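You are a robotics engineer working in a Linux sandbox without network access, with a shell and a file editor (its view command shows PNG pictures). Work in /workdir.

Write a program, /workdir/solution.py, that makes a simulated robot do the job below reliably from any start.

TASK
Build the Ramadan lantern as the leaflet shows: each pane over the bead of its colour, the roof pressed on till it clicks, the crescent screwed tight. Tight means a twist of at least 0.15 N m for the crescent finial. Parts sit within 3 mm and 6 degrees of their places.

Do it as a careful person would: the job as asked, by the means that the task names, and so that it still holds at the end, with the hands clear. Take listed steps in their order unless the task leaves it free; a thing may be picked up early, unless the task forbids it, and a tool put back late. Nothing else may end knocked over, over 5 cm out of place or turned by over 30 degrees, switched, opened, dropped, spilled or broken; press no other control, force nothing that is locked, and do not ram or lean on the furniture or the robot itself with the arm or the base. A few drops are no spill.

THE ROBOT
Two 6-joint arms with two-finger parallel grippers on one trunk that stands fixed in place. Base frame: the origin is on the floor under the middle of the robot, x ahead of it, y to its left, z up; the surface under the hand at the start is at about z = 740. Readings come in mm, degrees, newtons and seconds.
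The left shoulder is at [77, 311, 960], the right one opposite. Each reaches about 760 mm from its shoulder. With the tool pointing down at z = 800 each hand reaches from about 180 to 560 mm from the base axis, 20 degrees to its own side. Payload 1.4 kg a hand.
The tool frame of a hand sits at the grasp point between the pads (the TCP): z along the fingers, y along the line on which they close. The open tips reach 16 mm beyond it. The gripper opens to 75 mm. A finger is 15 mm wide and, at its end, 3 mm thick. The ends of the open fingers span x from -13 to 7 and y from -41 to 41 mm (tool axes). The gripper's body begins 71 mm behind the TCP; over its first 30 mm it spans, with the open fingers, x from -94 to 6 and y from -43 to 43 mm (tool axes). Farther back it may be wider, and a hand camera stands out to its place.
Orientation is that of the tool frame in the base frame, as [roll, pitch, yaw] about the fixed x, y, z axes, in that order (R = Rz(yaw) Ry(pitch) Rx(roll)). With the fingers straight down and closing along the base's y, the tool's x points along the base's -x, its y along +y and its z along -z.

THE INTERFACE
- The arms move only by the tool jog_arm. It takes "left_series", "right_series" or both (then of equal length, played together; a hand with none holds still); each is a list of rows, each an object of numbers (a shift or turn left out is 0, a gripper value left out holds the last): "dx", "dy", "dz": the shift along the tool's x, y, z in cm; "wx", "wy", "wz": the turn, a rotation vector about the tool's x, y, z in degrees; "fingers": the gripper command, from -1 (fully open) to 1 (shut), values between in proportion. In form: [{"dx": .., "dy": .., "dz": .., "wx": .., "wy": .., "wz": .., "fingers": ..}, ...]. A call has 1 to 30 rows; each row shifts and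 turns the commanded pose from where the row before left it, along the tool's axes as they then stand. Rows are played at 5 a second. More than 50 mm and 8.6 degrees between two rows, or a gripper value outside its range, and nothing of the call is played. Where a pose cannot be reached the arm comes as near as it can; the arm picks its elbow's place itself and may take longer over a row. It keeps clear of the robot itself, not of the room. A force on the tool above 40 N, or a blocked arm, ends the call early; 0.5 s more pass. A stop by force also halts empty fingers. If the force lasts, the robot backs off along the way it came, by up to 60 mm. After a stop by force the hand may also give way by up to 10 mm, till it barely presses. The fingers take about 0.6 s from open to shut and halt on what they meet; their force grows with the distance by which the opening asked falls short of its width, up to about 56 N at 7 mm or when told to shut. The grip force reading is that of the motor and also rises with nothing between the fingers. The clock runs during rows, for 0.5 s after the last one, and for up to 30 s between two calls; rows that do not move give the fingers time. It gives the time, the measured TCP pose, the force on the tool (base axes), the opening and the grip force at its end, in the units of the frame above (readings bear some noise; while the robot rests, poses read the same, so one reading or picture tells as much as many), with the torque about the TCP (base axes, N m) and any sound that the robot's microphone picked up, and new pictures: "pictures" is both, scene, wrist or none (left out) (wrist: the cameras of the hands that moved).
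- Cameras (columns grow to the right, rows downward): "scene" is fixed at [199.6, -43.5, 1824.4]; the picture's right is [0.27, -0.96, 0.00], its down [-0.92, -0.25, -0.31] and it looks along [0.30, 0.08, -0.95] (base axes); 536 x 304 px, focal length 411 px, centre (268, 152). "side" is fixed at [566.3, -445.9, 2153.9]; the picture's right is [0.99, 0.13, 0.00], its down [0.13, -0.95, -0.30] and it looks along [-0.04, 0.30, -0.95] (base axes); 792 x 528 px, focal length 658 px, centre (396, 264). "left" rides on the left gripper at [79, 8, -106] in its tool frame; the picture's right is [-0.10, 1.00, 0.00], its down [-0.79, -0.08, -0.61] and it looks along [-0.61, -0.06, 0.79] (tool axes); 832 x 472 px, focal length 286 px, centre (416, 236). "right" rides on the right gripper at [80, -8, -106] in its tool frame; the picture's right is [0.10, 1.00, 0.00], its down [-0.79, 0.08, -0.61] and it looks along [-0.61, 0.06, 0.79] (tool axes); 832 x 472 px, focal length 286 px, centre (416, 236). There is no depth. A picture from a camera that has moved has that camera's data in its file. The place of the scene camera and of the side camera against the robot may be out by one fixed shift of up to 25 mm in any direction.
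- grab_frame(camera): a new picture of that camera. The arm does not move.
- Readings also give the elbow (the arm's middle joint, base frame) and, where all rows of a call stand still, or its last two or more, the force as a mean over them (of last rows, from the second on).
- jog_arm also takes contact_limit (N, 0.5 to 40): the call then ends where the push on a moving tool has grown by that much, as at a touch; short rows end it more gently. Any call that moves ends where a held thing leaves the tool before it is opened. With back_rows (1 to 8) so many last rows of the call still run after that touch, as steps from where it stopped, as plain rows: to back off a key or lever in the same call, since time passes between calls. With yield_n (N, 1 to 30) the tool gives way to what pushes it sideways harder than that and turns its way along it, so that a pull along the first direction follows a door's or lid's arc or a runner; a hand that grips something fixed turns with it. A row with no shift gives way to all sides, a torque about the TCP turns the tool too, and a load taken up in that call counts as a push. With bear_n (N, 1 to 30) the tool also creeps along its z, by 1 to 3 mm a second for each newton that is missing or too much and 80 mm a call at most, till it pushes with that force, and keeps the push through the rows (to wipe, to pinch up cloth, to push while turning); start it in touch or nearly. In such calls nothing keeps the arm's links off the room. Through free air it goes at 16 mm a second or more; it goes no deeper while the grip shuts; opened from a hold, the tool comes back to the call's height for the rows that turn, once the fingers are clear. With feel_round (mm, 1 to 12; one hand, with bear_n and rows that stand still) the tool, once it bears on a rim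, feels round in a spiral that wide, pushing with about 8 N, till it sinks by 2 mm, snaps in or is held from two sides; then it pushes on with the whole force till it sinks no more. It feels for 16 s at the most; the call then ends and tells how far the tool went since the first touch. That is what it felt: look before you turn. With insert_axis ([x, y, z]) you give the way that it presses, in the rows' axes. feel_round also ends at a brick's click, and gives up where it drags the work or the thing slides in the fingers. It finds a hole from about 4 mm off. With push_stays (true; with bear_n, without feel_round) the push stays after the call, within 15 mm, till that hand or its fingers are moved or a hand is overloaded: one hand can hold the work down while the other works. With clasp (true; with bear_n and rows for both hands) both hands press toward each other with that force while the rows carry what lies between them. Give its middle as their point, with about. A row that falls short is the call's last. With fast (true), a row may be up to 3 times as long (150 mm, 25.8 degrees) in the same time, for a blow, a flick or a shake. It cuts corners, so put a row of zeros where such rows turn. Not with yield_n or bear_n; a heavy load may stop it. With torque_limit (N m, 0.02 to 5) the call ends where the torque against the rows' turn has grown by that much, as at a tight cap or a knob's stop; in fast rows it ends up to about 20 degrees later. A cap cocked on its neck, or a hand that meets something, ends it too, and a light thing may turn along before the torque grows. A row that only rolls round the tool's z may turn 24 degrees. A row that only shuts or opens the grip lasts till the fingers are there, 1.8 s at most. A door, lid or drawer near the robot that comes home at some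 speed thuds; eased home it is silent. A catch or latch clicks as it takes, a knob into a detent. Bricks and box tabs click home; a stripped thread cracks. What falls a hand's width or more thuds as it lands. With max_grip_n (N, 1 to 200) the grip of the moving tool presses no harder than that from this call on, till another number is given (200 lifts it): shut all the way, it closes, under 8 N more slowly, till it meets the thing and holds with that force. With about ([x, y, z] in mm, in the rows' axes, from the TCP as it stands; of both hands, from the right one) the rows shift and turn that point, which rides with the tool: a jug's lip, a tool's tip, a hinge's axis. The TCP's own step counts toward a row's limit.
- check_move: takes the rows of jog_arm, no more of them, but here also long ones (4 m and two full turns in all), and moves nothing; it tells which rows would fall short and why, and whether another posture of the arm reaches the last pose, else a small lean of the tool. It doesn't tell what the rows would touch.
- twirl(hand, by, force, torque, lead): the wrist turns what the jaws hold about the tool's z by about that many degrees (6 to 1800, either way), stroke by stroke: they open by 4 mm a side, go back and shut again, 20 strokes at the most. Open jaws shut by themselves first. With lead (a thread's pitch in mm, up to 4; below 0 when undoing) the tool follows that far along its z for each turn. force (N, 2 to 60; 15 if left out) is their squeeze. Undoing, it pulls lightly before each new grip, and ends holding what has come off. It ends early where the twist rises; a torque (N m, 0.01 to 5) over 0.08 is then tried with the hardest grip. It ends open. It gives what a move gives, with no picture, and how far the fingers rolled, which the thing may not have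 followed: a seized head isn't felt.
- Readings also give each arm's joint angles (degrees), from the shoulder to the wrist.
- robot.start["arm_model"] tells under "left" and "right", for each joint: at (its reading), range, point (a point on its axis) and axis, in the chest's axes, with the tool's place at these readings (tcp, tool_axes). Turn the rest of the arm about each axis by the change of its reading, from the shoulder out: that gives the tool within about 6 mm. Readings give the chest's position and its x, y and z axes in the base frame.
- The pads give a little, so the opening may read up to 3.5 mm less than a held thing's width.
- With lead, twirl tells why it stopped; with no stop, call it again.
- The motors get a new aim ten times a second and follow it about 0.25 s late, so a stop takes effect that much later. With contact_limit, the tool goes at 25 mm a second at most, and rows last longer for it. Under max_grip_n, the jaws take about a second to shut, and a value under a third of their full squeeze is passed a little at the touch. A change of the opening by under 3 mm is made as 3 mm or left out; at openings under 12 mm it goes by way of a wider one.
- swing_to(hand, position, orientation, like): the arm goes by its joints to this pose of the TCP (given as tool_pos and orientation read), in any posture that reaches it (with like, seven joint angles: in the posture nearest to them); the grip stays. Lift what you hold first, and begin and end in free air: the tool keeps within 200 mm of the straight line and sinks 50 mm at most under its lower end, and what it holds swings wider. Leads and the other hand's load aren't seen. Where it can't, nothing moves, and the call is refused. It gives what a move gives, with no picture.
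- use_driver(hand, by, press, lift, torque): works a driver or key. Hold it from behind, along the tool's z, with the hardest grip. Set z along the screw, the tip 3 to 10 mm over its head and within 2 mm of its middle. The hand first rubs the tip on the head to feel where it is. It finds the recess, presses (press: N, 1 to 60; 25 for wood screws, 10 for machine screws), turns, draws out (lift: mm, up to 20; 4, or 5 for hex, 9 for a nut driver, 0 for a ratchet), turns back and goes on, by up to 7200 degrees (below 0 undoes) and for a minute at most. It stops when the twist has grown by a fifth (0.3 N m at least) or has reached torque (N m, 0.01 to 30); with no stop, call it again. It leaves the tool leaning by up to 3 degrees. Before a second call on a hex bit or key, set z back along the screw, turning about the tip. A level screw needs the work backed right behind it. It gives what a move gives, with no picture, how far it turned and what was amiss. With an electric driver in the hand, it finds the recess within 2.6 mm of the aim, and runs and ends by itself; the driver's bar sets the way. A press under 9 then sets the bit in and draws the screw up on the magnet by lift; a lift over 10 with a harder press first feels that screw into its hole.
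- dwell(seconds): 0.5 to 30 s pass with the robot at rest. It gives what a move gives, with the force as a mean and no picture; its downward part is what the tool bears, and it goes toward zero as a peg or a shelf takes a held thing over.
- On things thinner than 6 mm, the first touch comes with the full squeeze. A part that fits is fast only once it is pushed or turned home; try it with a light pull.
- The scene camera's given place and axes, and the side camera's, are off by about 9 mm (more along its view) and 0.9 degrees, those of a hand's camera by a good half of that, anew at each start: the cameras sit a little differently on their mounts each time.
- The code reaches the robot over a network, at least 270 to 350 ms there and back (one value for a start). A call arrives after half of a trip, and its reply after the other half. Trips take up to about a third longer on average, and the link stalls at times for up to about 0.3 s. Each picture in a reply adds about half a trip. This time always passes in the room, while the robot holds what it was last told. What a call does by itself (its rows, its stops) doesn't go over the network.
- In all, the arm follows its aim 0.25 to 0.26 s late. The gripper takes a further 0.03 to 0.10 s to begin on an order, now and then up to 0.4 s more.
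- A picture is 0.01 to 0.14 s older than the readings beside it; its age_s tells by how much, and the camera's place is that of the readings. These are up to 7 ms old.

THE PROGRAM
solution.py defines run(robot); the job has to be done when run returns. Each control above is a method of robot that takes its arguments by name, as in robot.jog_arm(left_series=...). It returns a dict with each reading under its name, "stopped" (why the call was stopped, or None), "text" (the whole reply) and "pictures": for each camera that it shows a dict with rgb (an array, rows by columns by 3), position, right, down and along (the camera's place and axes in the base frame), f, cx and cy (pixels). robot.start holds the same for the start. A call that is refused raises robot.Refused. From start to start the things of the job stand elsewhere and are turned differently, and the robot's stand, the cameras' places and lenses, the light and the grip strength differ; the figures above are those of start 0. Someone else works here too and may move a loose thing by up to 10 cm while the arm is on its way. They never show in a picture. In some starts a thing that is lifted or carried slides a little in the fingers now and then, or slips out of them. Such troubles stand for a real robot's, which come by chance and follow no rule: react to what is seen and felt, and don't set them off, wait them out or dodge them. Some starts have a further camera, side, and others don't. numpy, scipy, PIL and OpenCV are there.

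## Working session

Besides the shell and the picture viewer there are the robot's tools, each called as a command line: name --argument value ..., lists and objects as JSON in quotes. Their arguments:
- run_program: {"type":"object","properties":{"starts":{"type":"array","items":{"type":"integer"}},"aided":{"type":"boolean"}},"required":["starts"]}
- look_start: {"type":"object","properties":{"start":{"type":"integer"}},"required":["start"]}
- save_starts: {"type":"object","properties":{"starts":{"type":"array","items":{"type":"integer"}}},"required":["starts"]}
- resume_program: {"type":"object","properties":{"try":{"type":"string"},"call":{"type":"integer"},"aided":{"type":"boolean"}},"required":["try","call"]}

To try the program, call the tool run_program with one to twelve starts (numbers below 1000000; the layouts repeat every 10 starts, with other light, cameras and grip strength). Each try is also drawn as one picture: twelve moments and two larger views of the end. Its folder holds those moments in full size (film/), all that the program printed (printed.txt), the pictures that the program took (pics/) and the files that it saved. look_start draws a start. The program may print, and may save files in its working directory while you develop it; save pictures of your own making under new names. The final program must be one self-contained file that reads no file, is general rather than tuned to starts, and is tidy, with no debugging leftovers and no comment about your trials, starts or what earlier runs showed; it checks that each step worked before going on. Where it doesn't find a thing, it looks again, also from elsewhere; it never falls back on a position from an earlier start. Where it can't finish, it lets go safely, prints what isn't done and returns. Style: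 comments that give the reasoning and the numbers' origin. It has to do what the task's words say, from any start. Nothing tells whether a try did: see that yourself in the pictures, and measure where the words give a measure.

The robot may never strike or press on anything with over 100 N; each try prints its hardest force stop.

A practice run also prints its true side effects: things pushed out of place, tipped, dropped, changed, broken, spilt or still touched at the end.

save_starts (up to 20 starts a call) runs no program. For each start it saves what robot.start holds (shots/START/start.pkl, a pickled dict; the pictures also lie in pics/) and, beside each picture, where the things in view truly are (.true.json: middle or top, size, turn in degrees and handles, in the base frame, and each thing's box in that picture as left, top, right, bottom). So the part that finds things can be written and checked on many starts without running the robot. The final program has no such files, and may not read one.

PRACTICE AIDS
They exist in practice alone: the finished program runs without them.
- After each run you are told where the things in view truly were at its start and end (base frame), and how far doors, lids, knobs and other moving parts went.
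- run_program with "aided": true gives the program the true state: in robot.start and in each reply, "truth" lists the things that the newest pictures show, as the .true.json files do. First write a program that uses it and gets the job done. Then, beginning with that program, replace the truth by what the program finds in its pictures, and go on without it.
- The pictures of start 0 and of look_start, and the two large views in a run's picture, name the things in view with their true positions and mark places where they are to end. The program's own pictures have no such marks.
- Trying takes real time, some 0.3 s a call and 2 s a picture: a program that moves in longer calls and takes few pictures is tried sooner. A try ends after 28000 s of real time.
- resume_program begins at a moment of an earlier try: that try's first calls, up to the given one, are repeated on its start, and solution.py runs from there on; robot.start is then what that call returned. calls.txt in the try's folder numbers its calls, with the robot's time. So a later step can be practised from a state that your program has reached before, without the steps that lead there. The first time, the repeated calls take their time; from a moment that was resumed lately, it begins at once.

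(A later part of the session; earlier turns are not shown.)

```bash
cd /workdir/dev; cat src/d_arm.py; cat src/a_geometry.py
```

```text
# ---------------------------------------------------------------- one arm

# Link sizes from robot.start["arm_model"]: the shoulder stands 20 off the first axis, the forearm is
# bent by 13.76 degrees, and the TCP lies 44.5 beside the last axis.
SHOULDER_OUT, UPPER_ARM, FOREARM, FOREARM_BEND, WRIST, HAND, TCP_ASIDE = 20, 264, 252.2, 13.76, 74, 166.1, 44.5
JOINT_MIDDLES, JOINT_SPANS = np.array([0, 30, 0, 0, 0, 0]), np.array([120, 88, 165, 88, 88, 118])
# Friction leaves each joint about this far behind its command (degrees, command less reading at rest).
FRICTION = np.array([0.22, 0.52, 0.46, 0.33, 0.28, 0.26])
STIFFNESS = np.array([80, 80, 80, 10, 10, 10])  # N m per radian, from the force and the lag when pressing
OPEN = 75.0
# The corners of the gripper's body, from the task, and of the camera's housing.
BULK = np.array([*itertools.product((-94, -44, 6), (-43, 0, 43), (-71, -101)),
                 *apply(shift(80, 0, -106) @ ry(-37.6), list(itertools.product((-24, 24), (-32, 0, 32), (-30, 4))))])


def fingers(width):
    """Points on both fingers: first the eight corners of their tips, then some along their slanting edges."""
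    outline = ((6, 0, 16), (-8, 0, 16), (6, 3, 16), (-8, 3, 16), (-22, 4, -8), (8, 6, -15), (-37, 8, -30), (10, 19, -50))
    return np.array([(x, side * (y + width / 2), z) for x, y, z in outline for side in (1, -1)])


class Arm:
    """Moves one hand by its true pose.

    Joints here are heading, shoulder, elbow, wrist pitch, wrist yaw and roll, with the same signs for both arms.
    """

    def __init__(self, robot, side):
        self.robot, self.side = robot, side
        self.left = 1 if side == 'left' else -1
        self.base = np.array([60.6, 300.0 * self.left, 960.0])
        right, along = unit([-0.0975 * self.left, 0.995, 0]), unit([-0.609, -0.0597 * self.left, 0.791])
        self.mount = axes(right, np.cross(along, right), along, [79.5, 8 * self.left, -106.5])
        self.errors = np.zeros(9)                   # see flex()
        self.lag = np.array([-FRICTION, FRICTION])  # command less reading after a turn backward, and forward
        self.sightings = []
        self.part = None                            # what it holds
        self.gripped = self.held = None             # that part's pose in the tool's axes: as taken, and as last seen
        self.heard = ''
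        self.read(robot.start)
        self.aim = self.reading

    # -- kinematics

    def pose_of(self, q):
        T = shift(*self.base) @ rz(q[0]) @ shift(SHOULDER_OUT) @ ry(q[1]) @ shift(0, 0, UPPER_ARM)
        T = T @ ry(q[2] - FOREARM_BEND) @ shift(0, 0, FOREARM) @ ry(q[3] + FOREARM_BEND) @ shift(0, 0, WRIST)
        return T @ rx(-q[4]) @ rz(q[5]) @ shift(TCP_ASIDE, 0, HAND)

    def joints_of(self, T):
        """The joints for a tool pose, and by how much the arm could stretch farther."""
        wrist = apply(T, [-TCP_ASIDE, 0, -HAND]) - self.base
        local = rz(-heading(wrist)) @ T
        yaw = math.degrees(math.asin(clamp(local[1, 2])))
        pitch = math.atan2(local[0, 2], local[2, 2]) % (2 * math.pi)
        out = math.hypot(*wrist[:2]) - SHOULDER_OUT - WRIST * math.sin(pitch)
        up = wrist[2] - WRIST * math.cos(pitch)
        bend = math.acos(clamp((out ** 2 + up ** 2 - UPPER_ARM ** 2 - FOREARM ** 2) / (2 * UPPER_ARM * FOREARM)))
        lean = math.atan2(out, up) - math.atan2(FOREARM * math.sin(bend), UPPER_ARM + FOREARM * math.cos(bend))
        shoulder, elbow, pitch = math.degrees(lean), math.degrees(bend) + FOREARM_BEND, math.degrees(pitch)
        roll = heading((rx(yaw) @ ry(-pitch) @ local)[:, 0])
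        q = np.array([heading(wrist), shoulder, elbow, pitch - shoulder - elbow, yaw, roll])
        return q, UPPER_ARM + FOREARM - math.hypot(out, up)

    def flex(self, q, errors):
        """True less read joints: an offset each, and a give that grows with gravity's lever."""
        upper, fore, hand = np.sin(np.radians([q[1], q[1] + q[2] - FOREARM_BEND, q[1] + q[2] + q[3]]))
        levers = np.array([0.6 * upper + 0.45 * fore + 0.15 * hand, 0.75 * fore + 0.25 * hand, hand])
        return errors[:6] + np.array([0, *errors[6:] * (levers - 0.6), 0, 0])

    def true_pose(self, q, errors=None):
        return self.pose_of(q + self.flex(q, self.errors if errors is None else errors))

    def joints_for(self, T):
        """What the joints read when the tool truly stands at T."""
        q = self.joints_of(T)[0]
        return q - self.flex(q - self.flex(q, self.errors), self.errors)

    def room(self, T):
        """What is left at a true pose to the nearest limit: mm of stretch, degrees of a joint or mm to the stand.

        The stand's bound is where check_move begins to warn of the robot's body.
        """
        q, stretch = self.joints_of(T)
        x, _, z = apply(T, BULK).T
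        return min(stretch - 4, (JOINT_SPANS - abs(q - self.flex(q, self.errors) - JOINT_MIDDLES)).min(),
                   (x + np.maximum(z - 900, 0)).min() - 150)

    def ease(self, T):
        """How well a pose suits the arm; below zero it is out of reach."""
        room = self.room(T)
        return room if room < 2 else min(room, 20) * (1 - abs(self.joints_of(T)[0][4:]).sum() / 500)

    def jacobian(self, point):
        """How a point given in the tool's axes moves, in mm for a degree of each joint."""
        return np.array([apply(self.true_pose(self.q + d), point) - apply(self.true_pose(self.q - d), point)
                         for d in np.eye(6) / 2]).T

    @property
    def tool(self):
        return self.true_pose(self.q)

    @property
    def command(self):
        return self.joints_of(self.aim)[0]

    # -- talking to the robot

    def read(self, reply):
        roll, pitch, yaw = reply[self.side + '_orientation']
        self.reply = reply
        self.reading = shift(*reply[self.side + '_tool_pos']) @ rz(yaw) @ ry(pitch) @ rx(roll)
        self.q = self.joints_of(self.reading)[0]  # finer than the joint readings, which are rounded
        self.width = reply[self.side + '_width']
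        self.heard += ' '.join(line for line in reply['text'].splitlines() if 'heard' in line)

    def regain_aim(self):
        """Rows are steps from the commanded pose, so where that is in doubt it is set anew to the measured one."""
        self.aim = self.reading
        if 'now the measured' not in self.reply['text']:
            with contextlib.suppress(self.robot.Refused):
                self.read(self.robot.swing_to(hand=self.side, position=self.reply[self.side + '_tool_pos'],
                                              orientation=self.reply[self.side + '_orientation']))

    def play(self, commands, width=None, **options):
        """Sends joint commands as rows, 30 to a call. Returns whether a limit given in the options ended them."""
        for first in range(0, len(commands), 30):
            rows, aim = [], self.aim
            for pose in map(self.pose_of, commands[first:first + 30]):
                x = amounts(inverse(aim) @ pose) / [10, 10, 10, 1, 1, 1]
                rows.append(dict(zip(('dx', 'dy', 'dz', 'wx', 'wy', 'wz'), map(float, x))))
                aim = pose
            if width is not None:
                rows[0]['fingers'] = 1 - 2 * float(width) / OPEN
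            sent = {name: value for name, value in options.items() if first + 30 >= len(commands) or name != 'pictures'}
            self.read(self.robot.jog_arm(**{self.side + '_series': rows}, **sent))
            self.aim = aim
            trouble = self.reply['stopped'] or ('out of reach' in self.reply['text'] and 'the arm fell short')
            if trouble:
                self.regain_aim()
                if 'amount asked' in trouble:
                    return True
                raise Failed(trouble)
            if self.part and self.width < self.part.width - 8:
                raise Failed('it slipped out of the fingers')
        return False

    def bridge(self, command, least=1):
        """Rows from the present command to this one; a row takes 50 mm and 8.6 degrees at most."""
        x = amounts(inverse(self.aim) @ self.pose_of(command))
        return list(np.linspace(self.command, command, 1 + least + int(max(norm(x[:3]) / 40, norm(x[3:]) / 7)))[1:])

    def follow(self, path, pace=1.0, **options):
        """Runs through a fine list of joint readings, leading each joint by its lag."""
        path = np.array([self.q, *path])
        poses = [self.pose_of(q) for q in path]
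        moves = np.array([amounts(inverse(a) @ b) for a, b in zip(poses, poses[1:])])
        # A row is filled to about three quarters; the rest is left for the lead.
        cost = np.maximum(np.linalg.norm(moves[:, :3], axis=1) / 34, np.linalg.norm(moves[:, 3:], axis=1) / 6.5)
        along = np.r_[0, np.cumsum(cost / pace + 1e-6)]
        # Slower rows at both ends keep the soft arm from swinging.
        speeds = np.r_[0.45, np.ones(max(0, math.ceil(along[-1] - 0.75))), 0.3]
        times = np.r_[0, np.cumsum(speeds)] / speeds.sum() * along[-1]
        rows = np.array([np.interp(times, along, joint) for joint in path.T]).T
        lead, commands, aim = np.clip(self.command - self.q, *self.lag), [], self.aim
        for before, after in zip(rows, rows[1:]):
            lead = np.where(abs(after - before) > 0.02, np.where(after > before, *self.lag[::-1]), lead)
            commands += self.bridge(after + lead)
            self.aim = self.pose_of(commands[-1])
        self.aim = aim
        stopped = self.play(commands + commands[-1:] * ('pictures' in options), **options)
        if not stopped and pace > 0.35:  # slower moves may end in touch; the others tell how far gravity drags
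            missed = np.where(np.ptp(path, axis=0) > 1.5, path[-1] - self.q, 0)
            self.lag += 0.3 * np.clip(missed, -0.6, 0.6)
        return stopped

    def go(self, *targets, **options):
        """Straight lines through true tool poses; the wrist turns by its joints, so it never winds up."""
        path, q = [], self.q
        for target in targets:
            if self.room(target) < -1:
                raise Failed('a pose is out of reach')
            start, end = self.true_pose(q)[:3, 3], self.joints_for(target)
            for f in np.linspace(0, 1, 13)[1:]:
                plain = q + f * (end - q)
                T = self.true_pose(plain)
                T[:3, 3] = start + f * (target[:3, 3] - start)
                path.append(self.joints_for(T) if self.room(T) > -1 else plain)
            q = end
        return self.follow(path, **options)

    def hold(self, **options):
        self.play([self.command], **options)

    def nudge(self, point, offset):
        """Moves a point of the tool a few mm by the three big joints alone, as the wrist's float in their friction.

        The step counts from the readings, so against something firm it builds up little force.
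        """
        rates = self.jacobian(point)[:, :3]
        move = np.r_[np.linalg.solve(rates.T @ rates + np.eye(3), rates.T @ offset), 0, 0, 0]
        turning, way = abs(move) > 0.05, (move > 0).astype(int)
        aim = self.q + move
        self.play(self.bridge(np.where(turning, aim + self.lag[way, range(6)], self.command), 2))
        self.lag[way, range(6)] += np.where(turning, 0.45 * np.clip(aim - self.q, -0.5, 0.5), 0)
        self.lag = self.lag.mean(0) + np.outer([-1, 1], np.clip((self.lag[1] - self.lag[0]) / 2, 0.08, 0.9))

    def settle(self, point, target, within=0.7):
        """Brings a point of the tool onto a target in free air; its height matters less."""
        for _ in range(6):
            error = target - apply(self.tool, point)
            error[2] -= np.clip(error[2], -1, 1)
            if norm(error) < within:
                return
            self.nudge(point, error)

    def sink(self, point, target):
        """Lowers a point of the tool in steps, steering it over the target. Returns how far above that it ends."""
        lag, gaps = self.lag.copy(), []
        for _ in range(16):
            error = target - apply(self.tool, point)
            gaps.append(-error[2])
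            if gaps[-1] < 0.8 or (len(gaps) > 3 and gaps[-4] - gaps[-1] < 1.2):
                break
            self.nudge(point, np.clip(error - 0.5 * UP, [-2, -2, -3], 2))
        self.lag = lag  # what was learnt in touch does not hold in free air
        return gaps[-1]

    def press(self, point, force):
        """Builds up a force at a point of the tool by commanding each joint as far ahead as its spring needs."""
        torque = np.degrees(self.jacobian(point)).T @ force / 1000
        self.play(self.bridge(self.q + self.lag.mean(0) + np.degrees(torque / STIFFNESS), 3))

    def let_go(self, width):
        self.part = None
        self.hold(width=width)

    def check_load(self):
        """Gives the fingers time to shut, and forgets a part that is no longer between them."""
        self.read(self.robot.dwell(seconds=1.5))
        if self.width < self.part.width - 8:
            self.part = None

    def points(self):
        """Points all round the hand and its load, in the tool's axes."""
        load = apply(self.held, self.part.shape.marks[::4, 0]) if self.part else ZERO[None]
        return np.r_[BULK, fingers(OPEN), load]

    # -- the hand's camera

    def view(self):
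        """The newest picture from where the hand stands, taking one if the last reply had none."""
        if self.side not in (self.reply.get('pictures') or {}):
            self.reply['pictures'] = self.robot.grab_frame(camera=self.side)['pictures']
        view = View(self.reply['pictures'][self.side], self.tool @ self.mount)
        view.blockers.append((hand_shape(self.width), self.tool))
        return view

    def find_camera(self):
        """The camera sits up to a centimetre off its given place; the fingers in its picture tell where."""
        view, hand = self.view(), hand_shape(self.width)
        view.blockers = []
        starts = [shift(x, y, z) for x in (-4, 4) for y in (-5, 0, 5) for z in (-5, 5)]
        fit = best_fit(view.fit(hand, self.tool @ s, 8, (6, 6, 6, 0.4, 0.4, 0.4), solid=False) for s in starts)
        if fit.score > 0.7:
            self.mount = inverse(fit.pose) @ view.camera
        return fit.score > 0.7

    def calibrate(self, seen, info, group):
        """Refits the joints' errors with one more sighting of the frame, which stands level on the table.

        seen is its pose against the camera; sightings of one group show it at the same place.
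        """
        noise = np.linalg.inv(info + 1e-6 * np.eye(6)) + np.diag([1, 1, 1, 0.06, 0.06, 0.06])
        self.sightings.append((self.q, self.mount @ seen, np.linalg.cholesky(np.linalg.inv(noise)).T, group))
        places = {g: self.true_pose(q) @ T for q, T, _, g in self.sightings}

        def misfit(x):
            out = [x[:9] / [0.5, 2, 2, 2.5, 2.5, 2.5, 1.5, 1.5, 1.5]]  # the task gives 2 to 6 degrees in all
            for q, T, weight, g in self.sightings:
                dx, dy, yaw = x[9:].reshape(-1, 3)[list(places).index(g)]
                level = shift(places[g][0, 3] + dx, places[g][1, 3] + dy, TABLE) @ rz(heading(places[g][:, 0]) + yaw)
                out.append(weight @ amounts(inverse(level) @ self.true_pose(q, x[:9]) @ T))
            return np.concatenate(out)

        self.errors = least_squares(misfit, np.r_[self.errors, np.zeros(3 * len(places))], loss='soft_l1',
                                    f_scale=2, ftol=1e-3).x[:9]
"""Builds the Ramadan lantern in the leaflet's order: candle, panes, roof, dome, crescent.

The arms are soft and their readings are some degrees off, while the fits are a millimetre or two.
So every part is measured by fitting its edges to a wrist picture, both where it lies and again in
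the fingers, and is then moved against the lantern as that same picture shows it.

Lengths are in mm, angles in degrees, forces in N. A pose is a 4 x 4 matrix in the base frame.
"""
import contextlib
import copy
import itertools
import math
from collections import namedtuple
from dataclasses import dataclass

import cv2
import numpy as np
from scipy.optimize import least_squares
from scipy.spatial import ConvexHull

TABLE = 740.0  # the top's height, from the task
UP, ZERO = np.array([0.0, 0.0, 1.0]), np.zeros(3)


class Failed(Exception):
    """A try did not work; another one may."""


class Lost(Exception):
    """A step cannot be done."""


# ---------------------------------------------------------------- geometry

def norm(v):
    return float(np.linalg.norm(v))


def unit(v):
    return np.asarray(v, float) / norm(v)


def clamp(cosine):
    return min(1.0, max(-1.0, cosine))


def shift(*p):
    T = np.eye(4)
    T[:len(p), 3] = p
    return T


def turn(*rotation_vector):
    T = np.eye(4)
    T[:3, :3] = cv2.Rodrigues(np.radians(np.array(rotation_vector, float)))[0]
    return T


def rx(a):
    return turn(a, 0, 0)


def ry(a):
    return turn(0, a, 0)


def rz(a):
    return turn(0, 0, a)


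def axes(x, y, z, origin):
    T = np.eye(4)
    T[:3] = np.transpose([x, y, z, origin])
    return T


def inverse(T):
    return axes(*T[:3, :3], -T[:3, :3].T @ T[:3, 3])


def apply(T, points):
    return np.asarray(points, float) @ T[:3, :3].T + T[:3, 3]


def step(x):
    """The pose for a shift and a rotation vector; the inverse of amounts()."""
    return shift(*x[:3]) @ turn(*x[3:])


def amounts(T):
    return np.r_[T[:3, 3], np.degrees(cv2.Rodrigues(T[:3, :3].copy())[0].ravel())]


def heading(v):
    return math.degrees(math.atan2(v[1], v[0]))


def angle(a, b):
    return math.degrees(math.acos(clamp(unit(a) @ unit(b))))


def wrap(a, period=360):
    return (a + period / 2) % period - period / 2


def swing(a, b):
    """The least turn that takes direction a to direction b."""
    across = np.cross(a, b)
    return turn(*across * angle(a, b) / max(norm(across), 1e-9))


def about(point, T):
    """The turn T made about a point."""
    return shift(*point) @ T @ shift(*-np.asarray(point))
```

```bash
cd /workdir/dev; sed -n 272,430p src/e_job.py
```

```text
    def set_up_frame(self):
        """Finds the frame, brings it in reach and returns the first of the two opposite faces for each colour."""
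        self.seek_lantern()
        for view in ((0, 50, 300), (-45, 45, 280), (40, 60, 280)):
            self.sight(*view)
        self.bring_frame()
        for view in ((-60, 45, 280), (50, 65, 260), (10, 35, 300)):
            self.sight(*view)
        self.use(self.left)
        for count, view in enumerate(((0, 50, 330), (60, 45, 280), (-50, 65, 260), (20, 70, 230)) * 2):
            self.sight(*view)
            totals = sorted((self.beads[order, range(3)].sum(), order) for order in itertools.permutations(range(3)))
            if count >= 3 and totals[-1][0] > totals[-2][0] + 1.5:
                log('beads', self.beads.round(1).tolist())
                return dict(zip(GLASS, totals[-1][1]))
        raise Failed('the beads could not be told apart')

    # -- finding a part

    def spot(self, part, place, radius, fallen, known=None):
        """The part's best fit in the newest picture, near a place; known is a pose that it was seen in before."""
        view, fits = self.arm.view(), []
        view.blockers.append((self.lantern, self.frame))
        for shape, poses, doubt in part.rests[:1 + fallen]:
            starts = view.search(shape, poses, place, radius, 12)
            if known is not None and min(angle(T[:3, 2], known[:3, 2]) for T in poses) < 40:
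                starts += [known, *view.search(shape, [shift(*-np.array(place)) @ known], place, radius, 1)]
            for fit in (view.fit(shape, T, 6, doubt) for T in starts):
                middle = apply(fit.pose, shape.middle) if fit.count >= 45 else None
                if middle is not None and TABLE - 25 < middle[2] < TABLE + 100 and norm((middle - self.frame[:3, 3])[:2]) > 70:
                    fits.append(fit._replace(score=fit.score * min(1, view.share(shape, fit.pose) / 0.45) * min(1, fit.count / 70)
                                             - (known is not None) * max(0, norm(middle[:2] - place) - 25) / 100))
        # Of two panes the nearer one comes first: it can be gripped more steeply, as the nearer face needs.
        good = [fit for fit in fits if fit.score > 0.8 and known is None and part.fence]
        if good:
            nearest = min(norm(fit.pose[:3, 3] - self.arm.base) for fit in good)
            fits = [fit for fit in good if norm(fit.pose[:3, 3] - self.arm.base) < nearest + 20]
        fit = best_fit(fits)
        log('spot', part.shape.name, fit.score, fit.count, '' if fit.pose is None else show(fit.pose))
        return fit

    def hunt(self, part):
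        """Searches the table till a nearer look confirms the part. The arm that found it is then the one at work."""
        hint = self.last_place
        side = part.side if hint is None else hint[1]
        for turn_round, arm in enumerate((self.left, self.right)[::1 if side > 0 else -1] * 2):
            self.use(arm)
            fallen = hint is not None or turn_round > 1
            for place in [hint] * (hint is not None and turn_round == 0) + [(x, y * arm.left) for x, y in STATIONS]:
                view = self.look_at(np.array([*place, TABLE + 30]), 330)
                fit = self.spot(part, place, 240, fallen) if view else NO_FIT
                if fit.score > 0.5:
                    middle = apply(fit.pose, part.shape.middle)
                    if self.look_at(middle, 220, 0, 60):
                        fit = self.spot(part, middle[:2], 0, fallen, fit.pose)
                    if fit.score > 0.65:
                        return fit.pose
        raise Lost('it was not found')

    # -- choosing a grasp

    def release_height(self, part, seat, held):
        """How far above its seat the part is let go."""
        return max(0, part.fence - apply(seat @ inverse(held), fingers(part.width))[:, 2].min())

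    def best_turn(self, part, seat, held):
        """Of the turns in which the part fits its seat, the one that the arm manages best, and how well."""
        def merit(turned):
            T = self.frame @ turned @ inverse(held)
            low, high = higher(T, rise), higher(T, part.entry + HOVER - seat[2, 3])
            ease = min(self.arm.ease(low), self.arm.ease(high))
            return ease if ease < 0 else min(ease, 2 * self.gap(low, np.r_[BULK, fingers(part.opening)[8:]]) - 6)

        rise = self.release_height(part, seat, held)
        return max(((merit(seat @ rz(a)), seat @ rz(a)) for a in part.turns), key=lambda entry: entry[0])

    def plan(self, part, pose, seat, placings, like=None):
        """The grasp, in the part's axes, that suits both where it lies and its seat, and its merit.

        Below zero it serves for taking only. placings keeps what was worked out for the seat.
        """
        arm, options = self.arm, []
        floor = apply(pose, part.shape.marks[:, 0])[:, 2].min()
        first = heading(pose[2]) if part.turns is ROUND else 0  # a round part can be gripped dead level
        for side, pitch in itertools.product(part.sides, range(50, 311, 5)):
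            grasp = shift(0, 0, part.grip) @ rz(first + side) @ ry(pitch)
            T = pose @ grasp
            if T[2, 2] > -0.6:
                continue
            # The tips reach 16 beyond the TCP, so on a low part the hand stays back.
            back = max(0, (floor + 1.5 - apply(T, fingers(part.opening))[:, 2].min()) / -T[2, 2])
            low = T @ shift(0, 0, -back)
            if back > 15.9 or apply(low, BULK)[:, 2].min() < max(floor + 20, T[2, 3] + 10) or arm.room(low) < 2:
                continue
            if part.shape.gaps(apply(grasp @ shift(0, 0, -back), np.r_[BULK, fingers(part.width)[8:]])).min() < 0:
                continue
            cost = 0.15 * min(abs(pitch - best) for best in part.pitches) + 0.4 * back
            if like is not None:
                cost += 0.1 * min(30, norm(amounts(inverse(like) @ T)[3:]))
            options.append((min(arm.ease(low), arm.ease(higher(low, 45))), cost, (side % part.turns[1], pitch), grasp, back))
        best = (-np.inf, None)
        for taking, cost, key, grasp, back in sorted(options, key=lambda option: option[1] - option[0]):
            if taking > 0 and 50 + taking - cost > best[0]:
                if key not in placings:
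                    placings[key] = self.best_turn(part, seat, inverse(grasp))[0]
                merit = 50 + min(taking, placings[key]) - cost if placings[key] > 2 else taking - cost - 20
                best = max(best, (merit, grasp @ shift(0, 0, -back)), key=lambda entry: entry[0])
        return best

    # -- taking a part and laying it down

    def take(self, part, pose, seat):
        """Comes over the part, looks again from there, and lifts it."""
        arm, placings, target, gap = self.arm, {}, None, None
        for _ in range(6):
            merit, grasp = self.plan(part, pose, seat, placings, target)
            if grasp is None:
                raise Failed('it lies out of reach')
            target = pose @ grasp
            off = amounts(inverse(arm.tool) @ higher(target, arm.tool[2, 3] - target[2, 3]))
            log('plan', merit, angle(grasp[:3, 2], UP), off)
            if gap == 22 and norm(off[:3]) < 6 and norm(off[3:]) < 6:
                break
            if gap and norm(off[:3]) < 20 and norm(off[3:]) < 15:
                gap = 22
                arm.go(higher(target, max(gap, arm.tool[2, 3] - target[2, 3] - 8)), higher(target, gap), pace=0.5, pictures='wrist')
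            else:
                gap = 45
                self.travel(higher(target, gap), width=part.opening, pictures='wrist')
            self.last_place = apply(pose, part.shape.middle)[:2]
            fit = self.spot(part, self.last_place, 0, True, pose)
            if fit.score < 0.55:
                raise Failed('it is no longer where it was')
            pose = fit.pose
        arm.go(higher(target, 15), pace=0.3)
        arm.settle(ZERO, target[:3, 3] + 14 * UP, 1.5)
        short = arm.sink(ZERO, target[:3, 3])
        held = inverse(arm.tool) @ pose
        arm.hold(width=0, max_grip_n=part.force)
        log('grip', short, arm.width, apply(held, part.grip * UP))
        if abs(arm.width - part.width) > 4:
            arm.let_go(part.opening)
            raise Failed('the fingers missed it')
        arm.part, self.lay = part, pose
        arm.held = arm.gripped = shift(0, -apply(held, part.grip * UP)[1]) @ held  # the fingers centre it
        arm.go(higher(arm.tool, LIFT), pace=0.25)

    def lay_aside(self, seat):
        """Lays the part on a free spot as it lay before, but turned so that it can be taken to suit its seat."""
        arm, part, placings = self.arm, self.arm.part, {}
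        around = np.array([320, 230 * arm.left, TABLE])
        view = self.look_at(around, 330, 0, 65) or self.view()
        view.blockers.append((self.lantern, self.frame))
        lay = shift(*-apply(self.lay, part.shape.middle)[:2]) @ self.lay
        lay = higher(lay, TABLE - apply(lay, part.shape.marks[:, 0])[:, 2].min())
        spots = sorted((around + (x, y, 0) for x in range(-40, 121, 40) for y in range(-80, 161, 40)),
                       key=lambda spot: view.clutter(spot, 55) + norm(spot - around) / 2000)
        options = []
        for spot, yaw in itertools.product(spots[:3], ROUND[::2]):
```

```bash
cd /workdir/dev; cat src/c_vision.py; cat x_full.py x_res.py; cat build.sh; cat ed.py
```

```text
# ---------------------------------------------------------------- vision

# score: the share of the expected edges that are there, 0 to 1; count: how many edge points were in view;
# info: the inverse covariance of the pose, for steps in the thing's own axes.
Fit = namedtuple('Fit', 'pose score count info')
NO_FIT = Fit(None, 0.0, 0, None)
FAR_EDGE = 690  # beyond this x the arms take nothing, and the leaflet's drawings and the groceries begin


def best_fit(fits):
    return max(fits, key=lambda fit: fit.score, default=NO_FIT)


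class View:
    """One wrist picture, with the camera's pose and the things known to stand in the way."""

    def __init__(self, picture, camera):
        self.rgb = picture['rgb']
        self.f = picture['f']
        self.centre = np.array([picture['cx'], picture['cy']]) - 0.5
        self.camera = camera
        self.blockers = []  # (shape, pose)
        self.maps = {}
        # Logarithms make an edge as strong in shadow as in light; the offset keeps dark grain down.
        # Brass on wood differs more in hue than in brightness, so two colour channels join in.
        r, g, b = np.moveaxis(np.log(cv2.GaussianBlur(self.rgb.astype(np.float32), (0, 0), 0.6) + 18), 2, 0)
        self.tones = np.dstack([(r + g + b) / 3, 1.4 * (r - g), 1.2 * ((r + g) / 2 - b)])
        # Ratios of the channels hardly change with the light. The bounds lie midway between the materials;
        # wood, at up to 0.5 in redness and 0.45 of its yellowness, falls between brass and copper.
        # Glass lets its ground shine through: green turns olive over wood.
        r, g, b = np.moveaxis(np.log(cv2.GaussianBlur(self.rgb.astype(np.float32), (0, 0), 1.0) + 4), 2, 0)
        red, yellow = r - g, (r + g) / 2 - b
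        self.paints = np.array([(red > 0.6) & (red > 0.75 * yellow),
                                (red < np.clip(0.35 * yellow - 0.33, -0.33, -0.08)) & (yellow > -0.3), yellow < -0.3,
                                (yellow > 0.85) & (red > -0.1) & (red < 0.37 * yellow),
                                (red > 0.57) & (red > 0.42 * yellow) & (red < 0.75 * yellow),
                                (abs(red - 0.08) < 0.15) & (abs(yellow - 0.25) < 0.35) & (g > 3.7)])

    def pixels(self, local):
        return local[..., :2] / local[..., 2:] * self.f + self.centre

    def shows(self, points):
        """Which base-frame points are in the picture with nothing known in front of them."""
        local = apply(inverse(self.camera), points)
        u = self.pixels(local)
        shown = (local[:, 2] > 15) & (u > 2).all(1) & (u < np.array(self.rgb.shape[1::-1]) - 3).all(1)
        for shape, T in self.blockers:
            back = inverse(T)
            shown[shown] = ~shape.hides(apply(back, self.camera[:3, 3]), apply(back, points[shown]), 1.0)
        return shown

    def edges(self, shape, T, solid=True):
        """The visible edge points of a shape at pose T: own coordinates, pixels, pixel normals and tones."""
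        seen = inverse(self.camera) @ T
        eye = inverse(seen)[:3, 3]
        marks = shape.edges(eye)
        marks = marks[self.shows(apply(T, marks[:, 0]))]
        if solid:
            marks = marks[~shape.hides(eye, marks[:, 0], -0.25)]
        return (marks[:, 0], *self.project(seen, marks), marks[:, 2])

    def project(self, seen, marks):
        u = self.pixels(apply(seen, marks[:, 0]))
        run = self.pixels(apply(seen, marks[:, 0] + 0.1 * marks[:, 1])) - u
        return u, np.c_[-run[:, 1], run[:, 0]] / (np.linalg.norm(run, axis=1)[:, None] + 1e-9)

    def colours(self, shape, T):
        """For each spot of a shape that is in view: whether the picture has its colour there."""
        spots = shape.spots[self.shows(apply(T, shape.spots[:, :3]))]
        seen = inverse(self.camera) @ T
        spots = spots[~shape.hides(inverse(seen)[:3, 3], spots[:, :3], -0.25)]
        column, row = np.rint(self.pixels(apply(seen, spots[:, :3]))).astype(int).T
        return self.paints[spots[:, 3].astype(int), row, column]

    def share(self, shape, T):
        matches = self.colours(shape, T)
        return matches.sum() / max(len(matches), 4)

    def clutter(self, spot, radius):
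        """The share of a patch of the table that is hidden or differs in hue from the rest of it."""
        points = np.array([apply(shift(*spot) @ rz(a), [r, 0, 0]) for r in np.linspace(8, radius, 6) for a in range(0, 360, 15)])
        shown = self.shows(points)
        if shown.mean() < 0.5:
            return 1.0
        column, row = np.rint(self.pixels(apply(inverse(self.camera), points[shown]))).astype(int).T
        hues = self.tones[row, column, 1:]
        return float((np.linalg.norm(hues - np.median(hues, axis=0), axis=1) > 0.3).mean() + 0.1 * (1 - shown.mean()))

    def peaks(self, u, normals, tones, reach):
        """The four strongest edges along each normal: offsets in pixels and strengths from 0 to 1."""
        offsets = np.arange(-reach - 1, reach + 1.01, 0.5)
        across = u[:, None] + offsets[:, None] * normals[:, None]
        profile = 0
        for along in (-1.5, 0, 1.5):
            at = (across + along * normals[:, None, ::-1] * [1, -1]).astype(np.float32)
            profile = profile + cv2.remap(self.tones, at, None, cv2.INTER_CUBIC, borderMode=cv2.BORDER_REPLICATE) / 3
        change = profile[:, 2:] - profile[:, :-2]
        slope = np.where(tones.any(1)[:, None], np.einsum('nkj,nj->nk', change, tones), np.linalg.norm(change, axis=2))
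        before, here, after = slope[:, :-2], slope[:, 1:-1], slope[:, 2:]
        tops = np.where((here > before) & (here >= after) & (here > 0), here, 0)
        best = np.argsort(-tops, 1)[:, :4]
        tops, before, here, after = (np.take_along_axis(v, best, 1) for v in (tops, before, here, after))
        between = 0.25 * (before - after) / np.minimum(before - 2 * here + after, -1e-6)
        return offsets[2:-2][best] + between, tops ** 2 / (tops ** 2 + 0.07 ** 2)  # grain stays under 0.07

    def fit(self, shape, guess, spread=4.0, doubt=(10, 10, 10, 4, 4, 4), solid=True, pivot=np.eye(4)):
        """Pulls a shape onto the picture's edges, first from spread pixels away, then from ever nearer.

        doubt is how far the guess may be out, as a step in the axes of a pivot that is fixed to the thing.
        """
        scaled = np.array([amounts(inverse(pivot) @ step(x / 10) @ pivot) * 10 / doubt for x in np.eye(6)])
        T, prior = guess, scaled @ scaled.T
        for sigma in np.geomspace(spread, 0.9, 2 + int(2.2 * math.log(spread))):
            points, u, normals, tones = self.edges(shape, T, solid)
            if len(points) < 12:
                return NO_FIT
            offsets, strengths = self.peaks(u, normals, tones, max(3, round(2.5 * sigma)))
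            for _ in range(4):
                seen = inverse(self.camera) @ T
                local = apply(seen, points)
                gaps = offsets - ((self.pixels(local) - u) * normals).sum(1)[:, None]
                pull = strengths * np.exp(-0.5 * (gaps / sigma) ** 2)
                total = pull.sum(1)
                error, weight = (pull * gaps).sum(1) / (total + 1e-9), total / (total + 0.2)
                rate = np.c_[normals, -(normals * local[:, :2]).sum(1) / local[:, 2]]
                rate = rate * (self.f / local[:, 2:]) @ seen[:3, :3]
                # Neighbouring points err together, so each counts for a quarter.
                jacobian = np.c_[rate, np.radians(np.cross(points, rate))] / (2 * sigma)
                info = jacobian.T @ (jacobian * weight[:, None])
                drive = jacobian.T @ (weight * error) / (2 * sigma) - prior @ amounts(inverse(guess) @ T)
                T = T @ step(np.linalg.solve(info + prior, drive))
        return Fit(T, float(np.minimum(pull.max(1) / 0.8, 1).mean()), len(points), info)

    def refit(self, shape, guess, doubt, good, tries):
        """Fits from the guess and, unless that is good, from poses scattered within the doubt about its middle."""
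        best, dice = self.fit(shape, guess, 4, doubt), np.random.default_rng(0)
        for _ in range(tries):
            if best.score > good:
                break
            start = guess @ about(shape.middle, step(dice.normal(0, 0.6, 6) * doubt))
            best = best_fit([best, self.fit(shape, start, 8, doubt)])
        return best

    def edge_map(self, tone):
        """For 16 directions and at half size: how much more a pixel lies near such an edge than its surroundings."""
        if tone not in self.maps:
            smooth = cv2.GaussianBlur(self.tones, (0, 0), 0.8)
            gx, gy = (cv2.Sobel(smooth, cv2.CV_32F, *order) / 8 for order in ((1, 0), (0, 1)))
            maps = []
            for a in np.arange(16) * math.pi / 8:
                across, along = gx * math.cos(a) + gy * math.sin(a), gy * math.cos(a) - gx * math.sin(a)
                if any(tone):
                    slope = across @ np.float32(tone) - abs(along @ np.float32(tone))
                else:
                    slope = np.linalg.norm(across, axis=2) - np.linalg.norm(along, axis=2)
                slope = np.maximum(slope, 0) ** 2
                near = cv2.dilate(slope / (slope + 0.05 ** 2), np.ones((3, 3)))[::2, ::2]
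                near = cv2.GaussianBlur(near, (0, 0), 0.8) - 0.8 * cv2.blur(near, (15, 15))
                maps.append(np.pad(near[1:-1, 1:-1], 1))
            self.maps[tone] = np.array(maps)
        return self.maps[tone]

    def search(self, shape, stances, around, radius, keep=8):
        """Likely poses of a shape: each stance (a pose with its middle over the origin) is slid over the table.

        Its outline is worked out once for each 60 mm square that has its colour, then only shifted in the picture.
        """
        back, found = inverse(self.camera), []
        slides = np.mgrid[-30:30:2.5, -30:30:2.5].reshape(2, -1).T
        squares = 60.0 * np.arange(-round(radius / 60), round(radius / 60) + 1)
        paint = np.pad(self.paints[int(shape.spots[0, 3]), 2:-2, 2:-2], 2)[::2, ::2]

        def gather(maps, layers, u, moves):
            at = np.rint(u / 2).astype(np.int32)
            column, row = (np.clip(at[:, k, None] + moves[:, k], 0, maps.shape[-1 - k] - 1) for k in (0, 1))
            return maps.ravel()[(layers * maps.shape[-2] + row) * maps.shape[-1] + column].sum(0)

        for x, y in ((around[0] + x, around[1] + y) for x in squares for y in squares if math.hypot(x, y) < radius + 42):
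            middle = apply(shift(x, y) @ stances[0], shape.middle)
            local = apply(back, middle + np.c_[slides, np.zeros(len(slides))])
            if local[:, 2].min() < 40:
                continue
            moves = np.rint((self.pixels(local) - self.pixels(apply(back, middle))) / 2).astype(np.int32)
            free = None
            for stance in stances:
                seen = back @ shift(x, y) @ stance
                eye, spots = inverse(seen)[:3, 3], shape.spots[shape.spots[:, 3] == shape.spots[0, 3], :3]
                spots = spots[~shape.hides(eye, spots, -0.25)]
                painted = gather(paint, 0, self.pixels(apply(seen, spots)), moves) / max(len(spots), 4)
                if painted.max() < 0.35:
                    continue
                if free is None:
                    free = self.shows(apply(self.camera, local)) & (apply(self.camera, local)[:, 0] < FAR_EDGE)
                if not free.any():
                    break
                marks = shape.edges(eye)
                marks = marks[::1 + len(marks) // 200]
                marks = marks[~shape.hides(eye, marks[:, 0], -0.25)]
                u, normals = self.project(seen, marks)
                bins = np.rint(np.arctan2(normals[:, 1], normals[:, 0]) * 8 / math.pi).astype(np.int32)[:, None] % 16
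                total = 0
                for tone in set(map(tuple, marks[:, 2])):
                    some = (marks[:, 2] == tone).all(1)
                    total = total + gather(self.edge_map(tone), bins[some], u[some], moves)
                total = free * (total / max(len(marks), 30) + 0.1) * np.minimum(painted, 0.7)
                found.append((total.max(), shift(*slides[total.argmax()] + (x, y)) @ stance))
        return [T for _, T in sorted(found, key=lambda entry: -entry[0])[:keep]]
_run=run
def run(robot):
    instrument(); R=Logged(robot); m0=Job.mount; s0=Job.screw_tight; n=[0]
    def mount(job,part,seats):
        save_state(job,'%d'%n[0],seats=seats,part=part.shape.name); n[0]+=1; t=time.time(); c=time.process_time(); log('=====',part.shape.name); r=m0(job,part,seats); log('took',time.time()-t,time.process_time()-c,job.arm.reply['time']); return r
    def screw(job):
        save_state(job,'screw'); return s0(job)
    Job.mount=mount; Job.screw_tight=screw
    so=sys.stdout; sys.stdout=open('out.txt','w')
    try: (RESUME if 'RESUME' in globals() else _run)(R)
    except Exception:
        import traceback; traceback.print_exc(file=sys.stdout)
    finally:
        sys.stdout.close(); sys.stdout=so
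        print(''.join([l[:200] for l in open('out.txt') if not l.startswith('#') or 'STOP' in l or 'reach' in l or 'EVENT' in l][-12:]))
def RESUME(R):
    job=Job(R); more=load_state(job,STATE)
    P={p.shape.name:p for p in (CANDLE_PART,ROOF_PART,DOME_PART,FINIAL_PART,*PANE_PARTS.values())}
    rest=[(ROOF_PART,[shift(0,0,ROOF_SEAT)]),(DOME_PART,[shift(0,0,DOME_SEAT)]),(FINIAL_PART,[shift(0,0,FINIAL_START)])]
    found=more.get('found')
    if 'screw' not in STATE:
        k=int(STATE[-5])
        for part,seats in (rest[k-7:] if k>=7 else [(P[more['part']],more['seats'])]):
            while seats: found=job.mount(part,seats)
    if 'screw' in STATE or k>=7: job.screw_tight()
    job.park(); print('done')
#!/bin/bash
# build.sh [script] : library + dev tools + script -> solution.py ; no argument: the clean program
cd /workdir/dev
if [ -z "$1" ]; then cat src/[a-e]_*.py > ../solution.py
else (cat src/[a-e]_*.py; echo; echo "import pickle,time,os,sys; np.set_printoptions(precision=2,suppress=True,linewidth=200)"; cat tools.py "$@") > ../solution.py; fi
python -m py_compile ../solution.py && wc -l ../solution.py
def sub(f,a,b,n=1):
    s=open('/workdir/dev/src/'+f).read(); assert s.count(a)>=1,(f,a); open('/workdir/dev/src/'+f,'w').write(s.replace(a,b,n))
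def cut(f,a,b,new):
    s=open('/workdir/dev/src/'+f).read(); i=s.index(a); j=s.index(b,i); open('/workdir/dev/src/'+f,'w').write(s[:i]+new+s[j:])
A,B,C,D,J='a_geometry.py','b_shapes.py','c_vision.py','d_arm.py','e_job.py'
```

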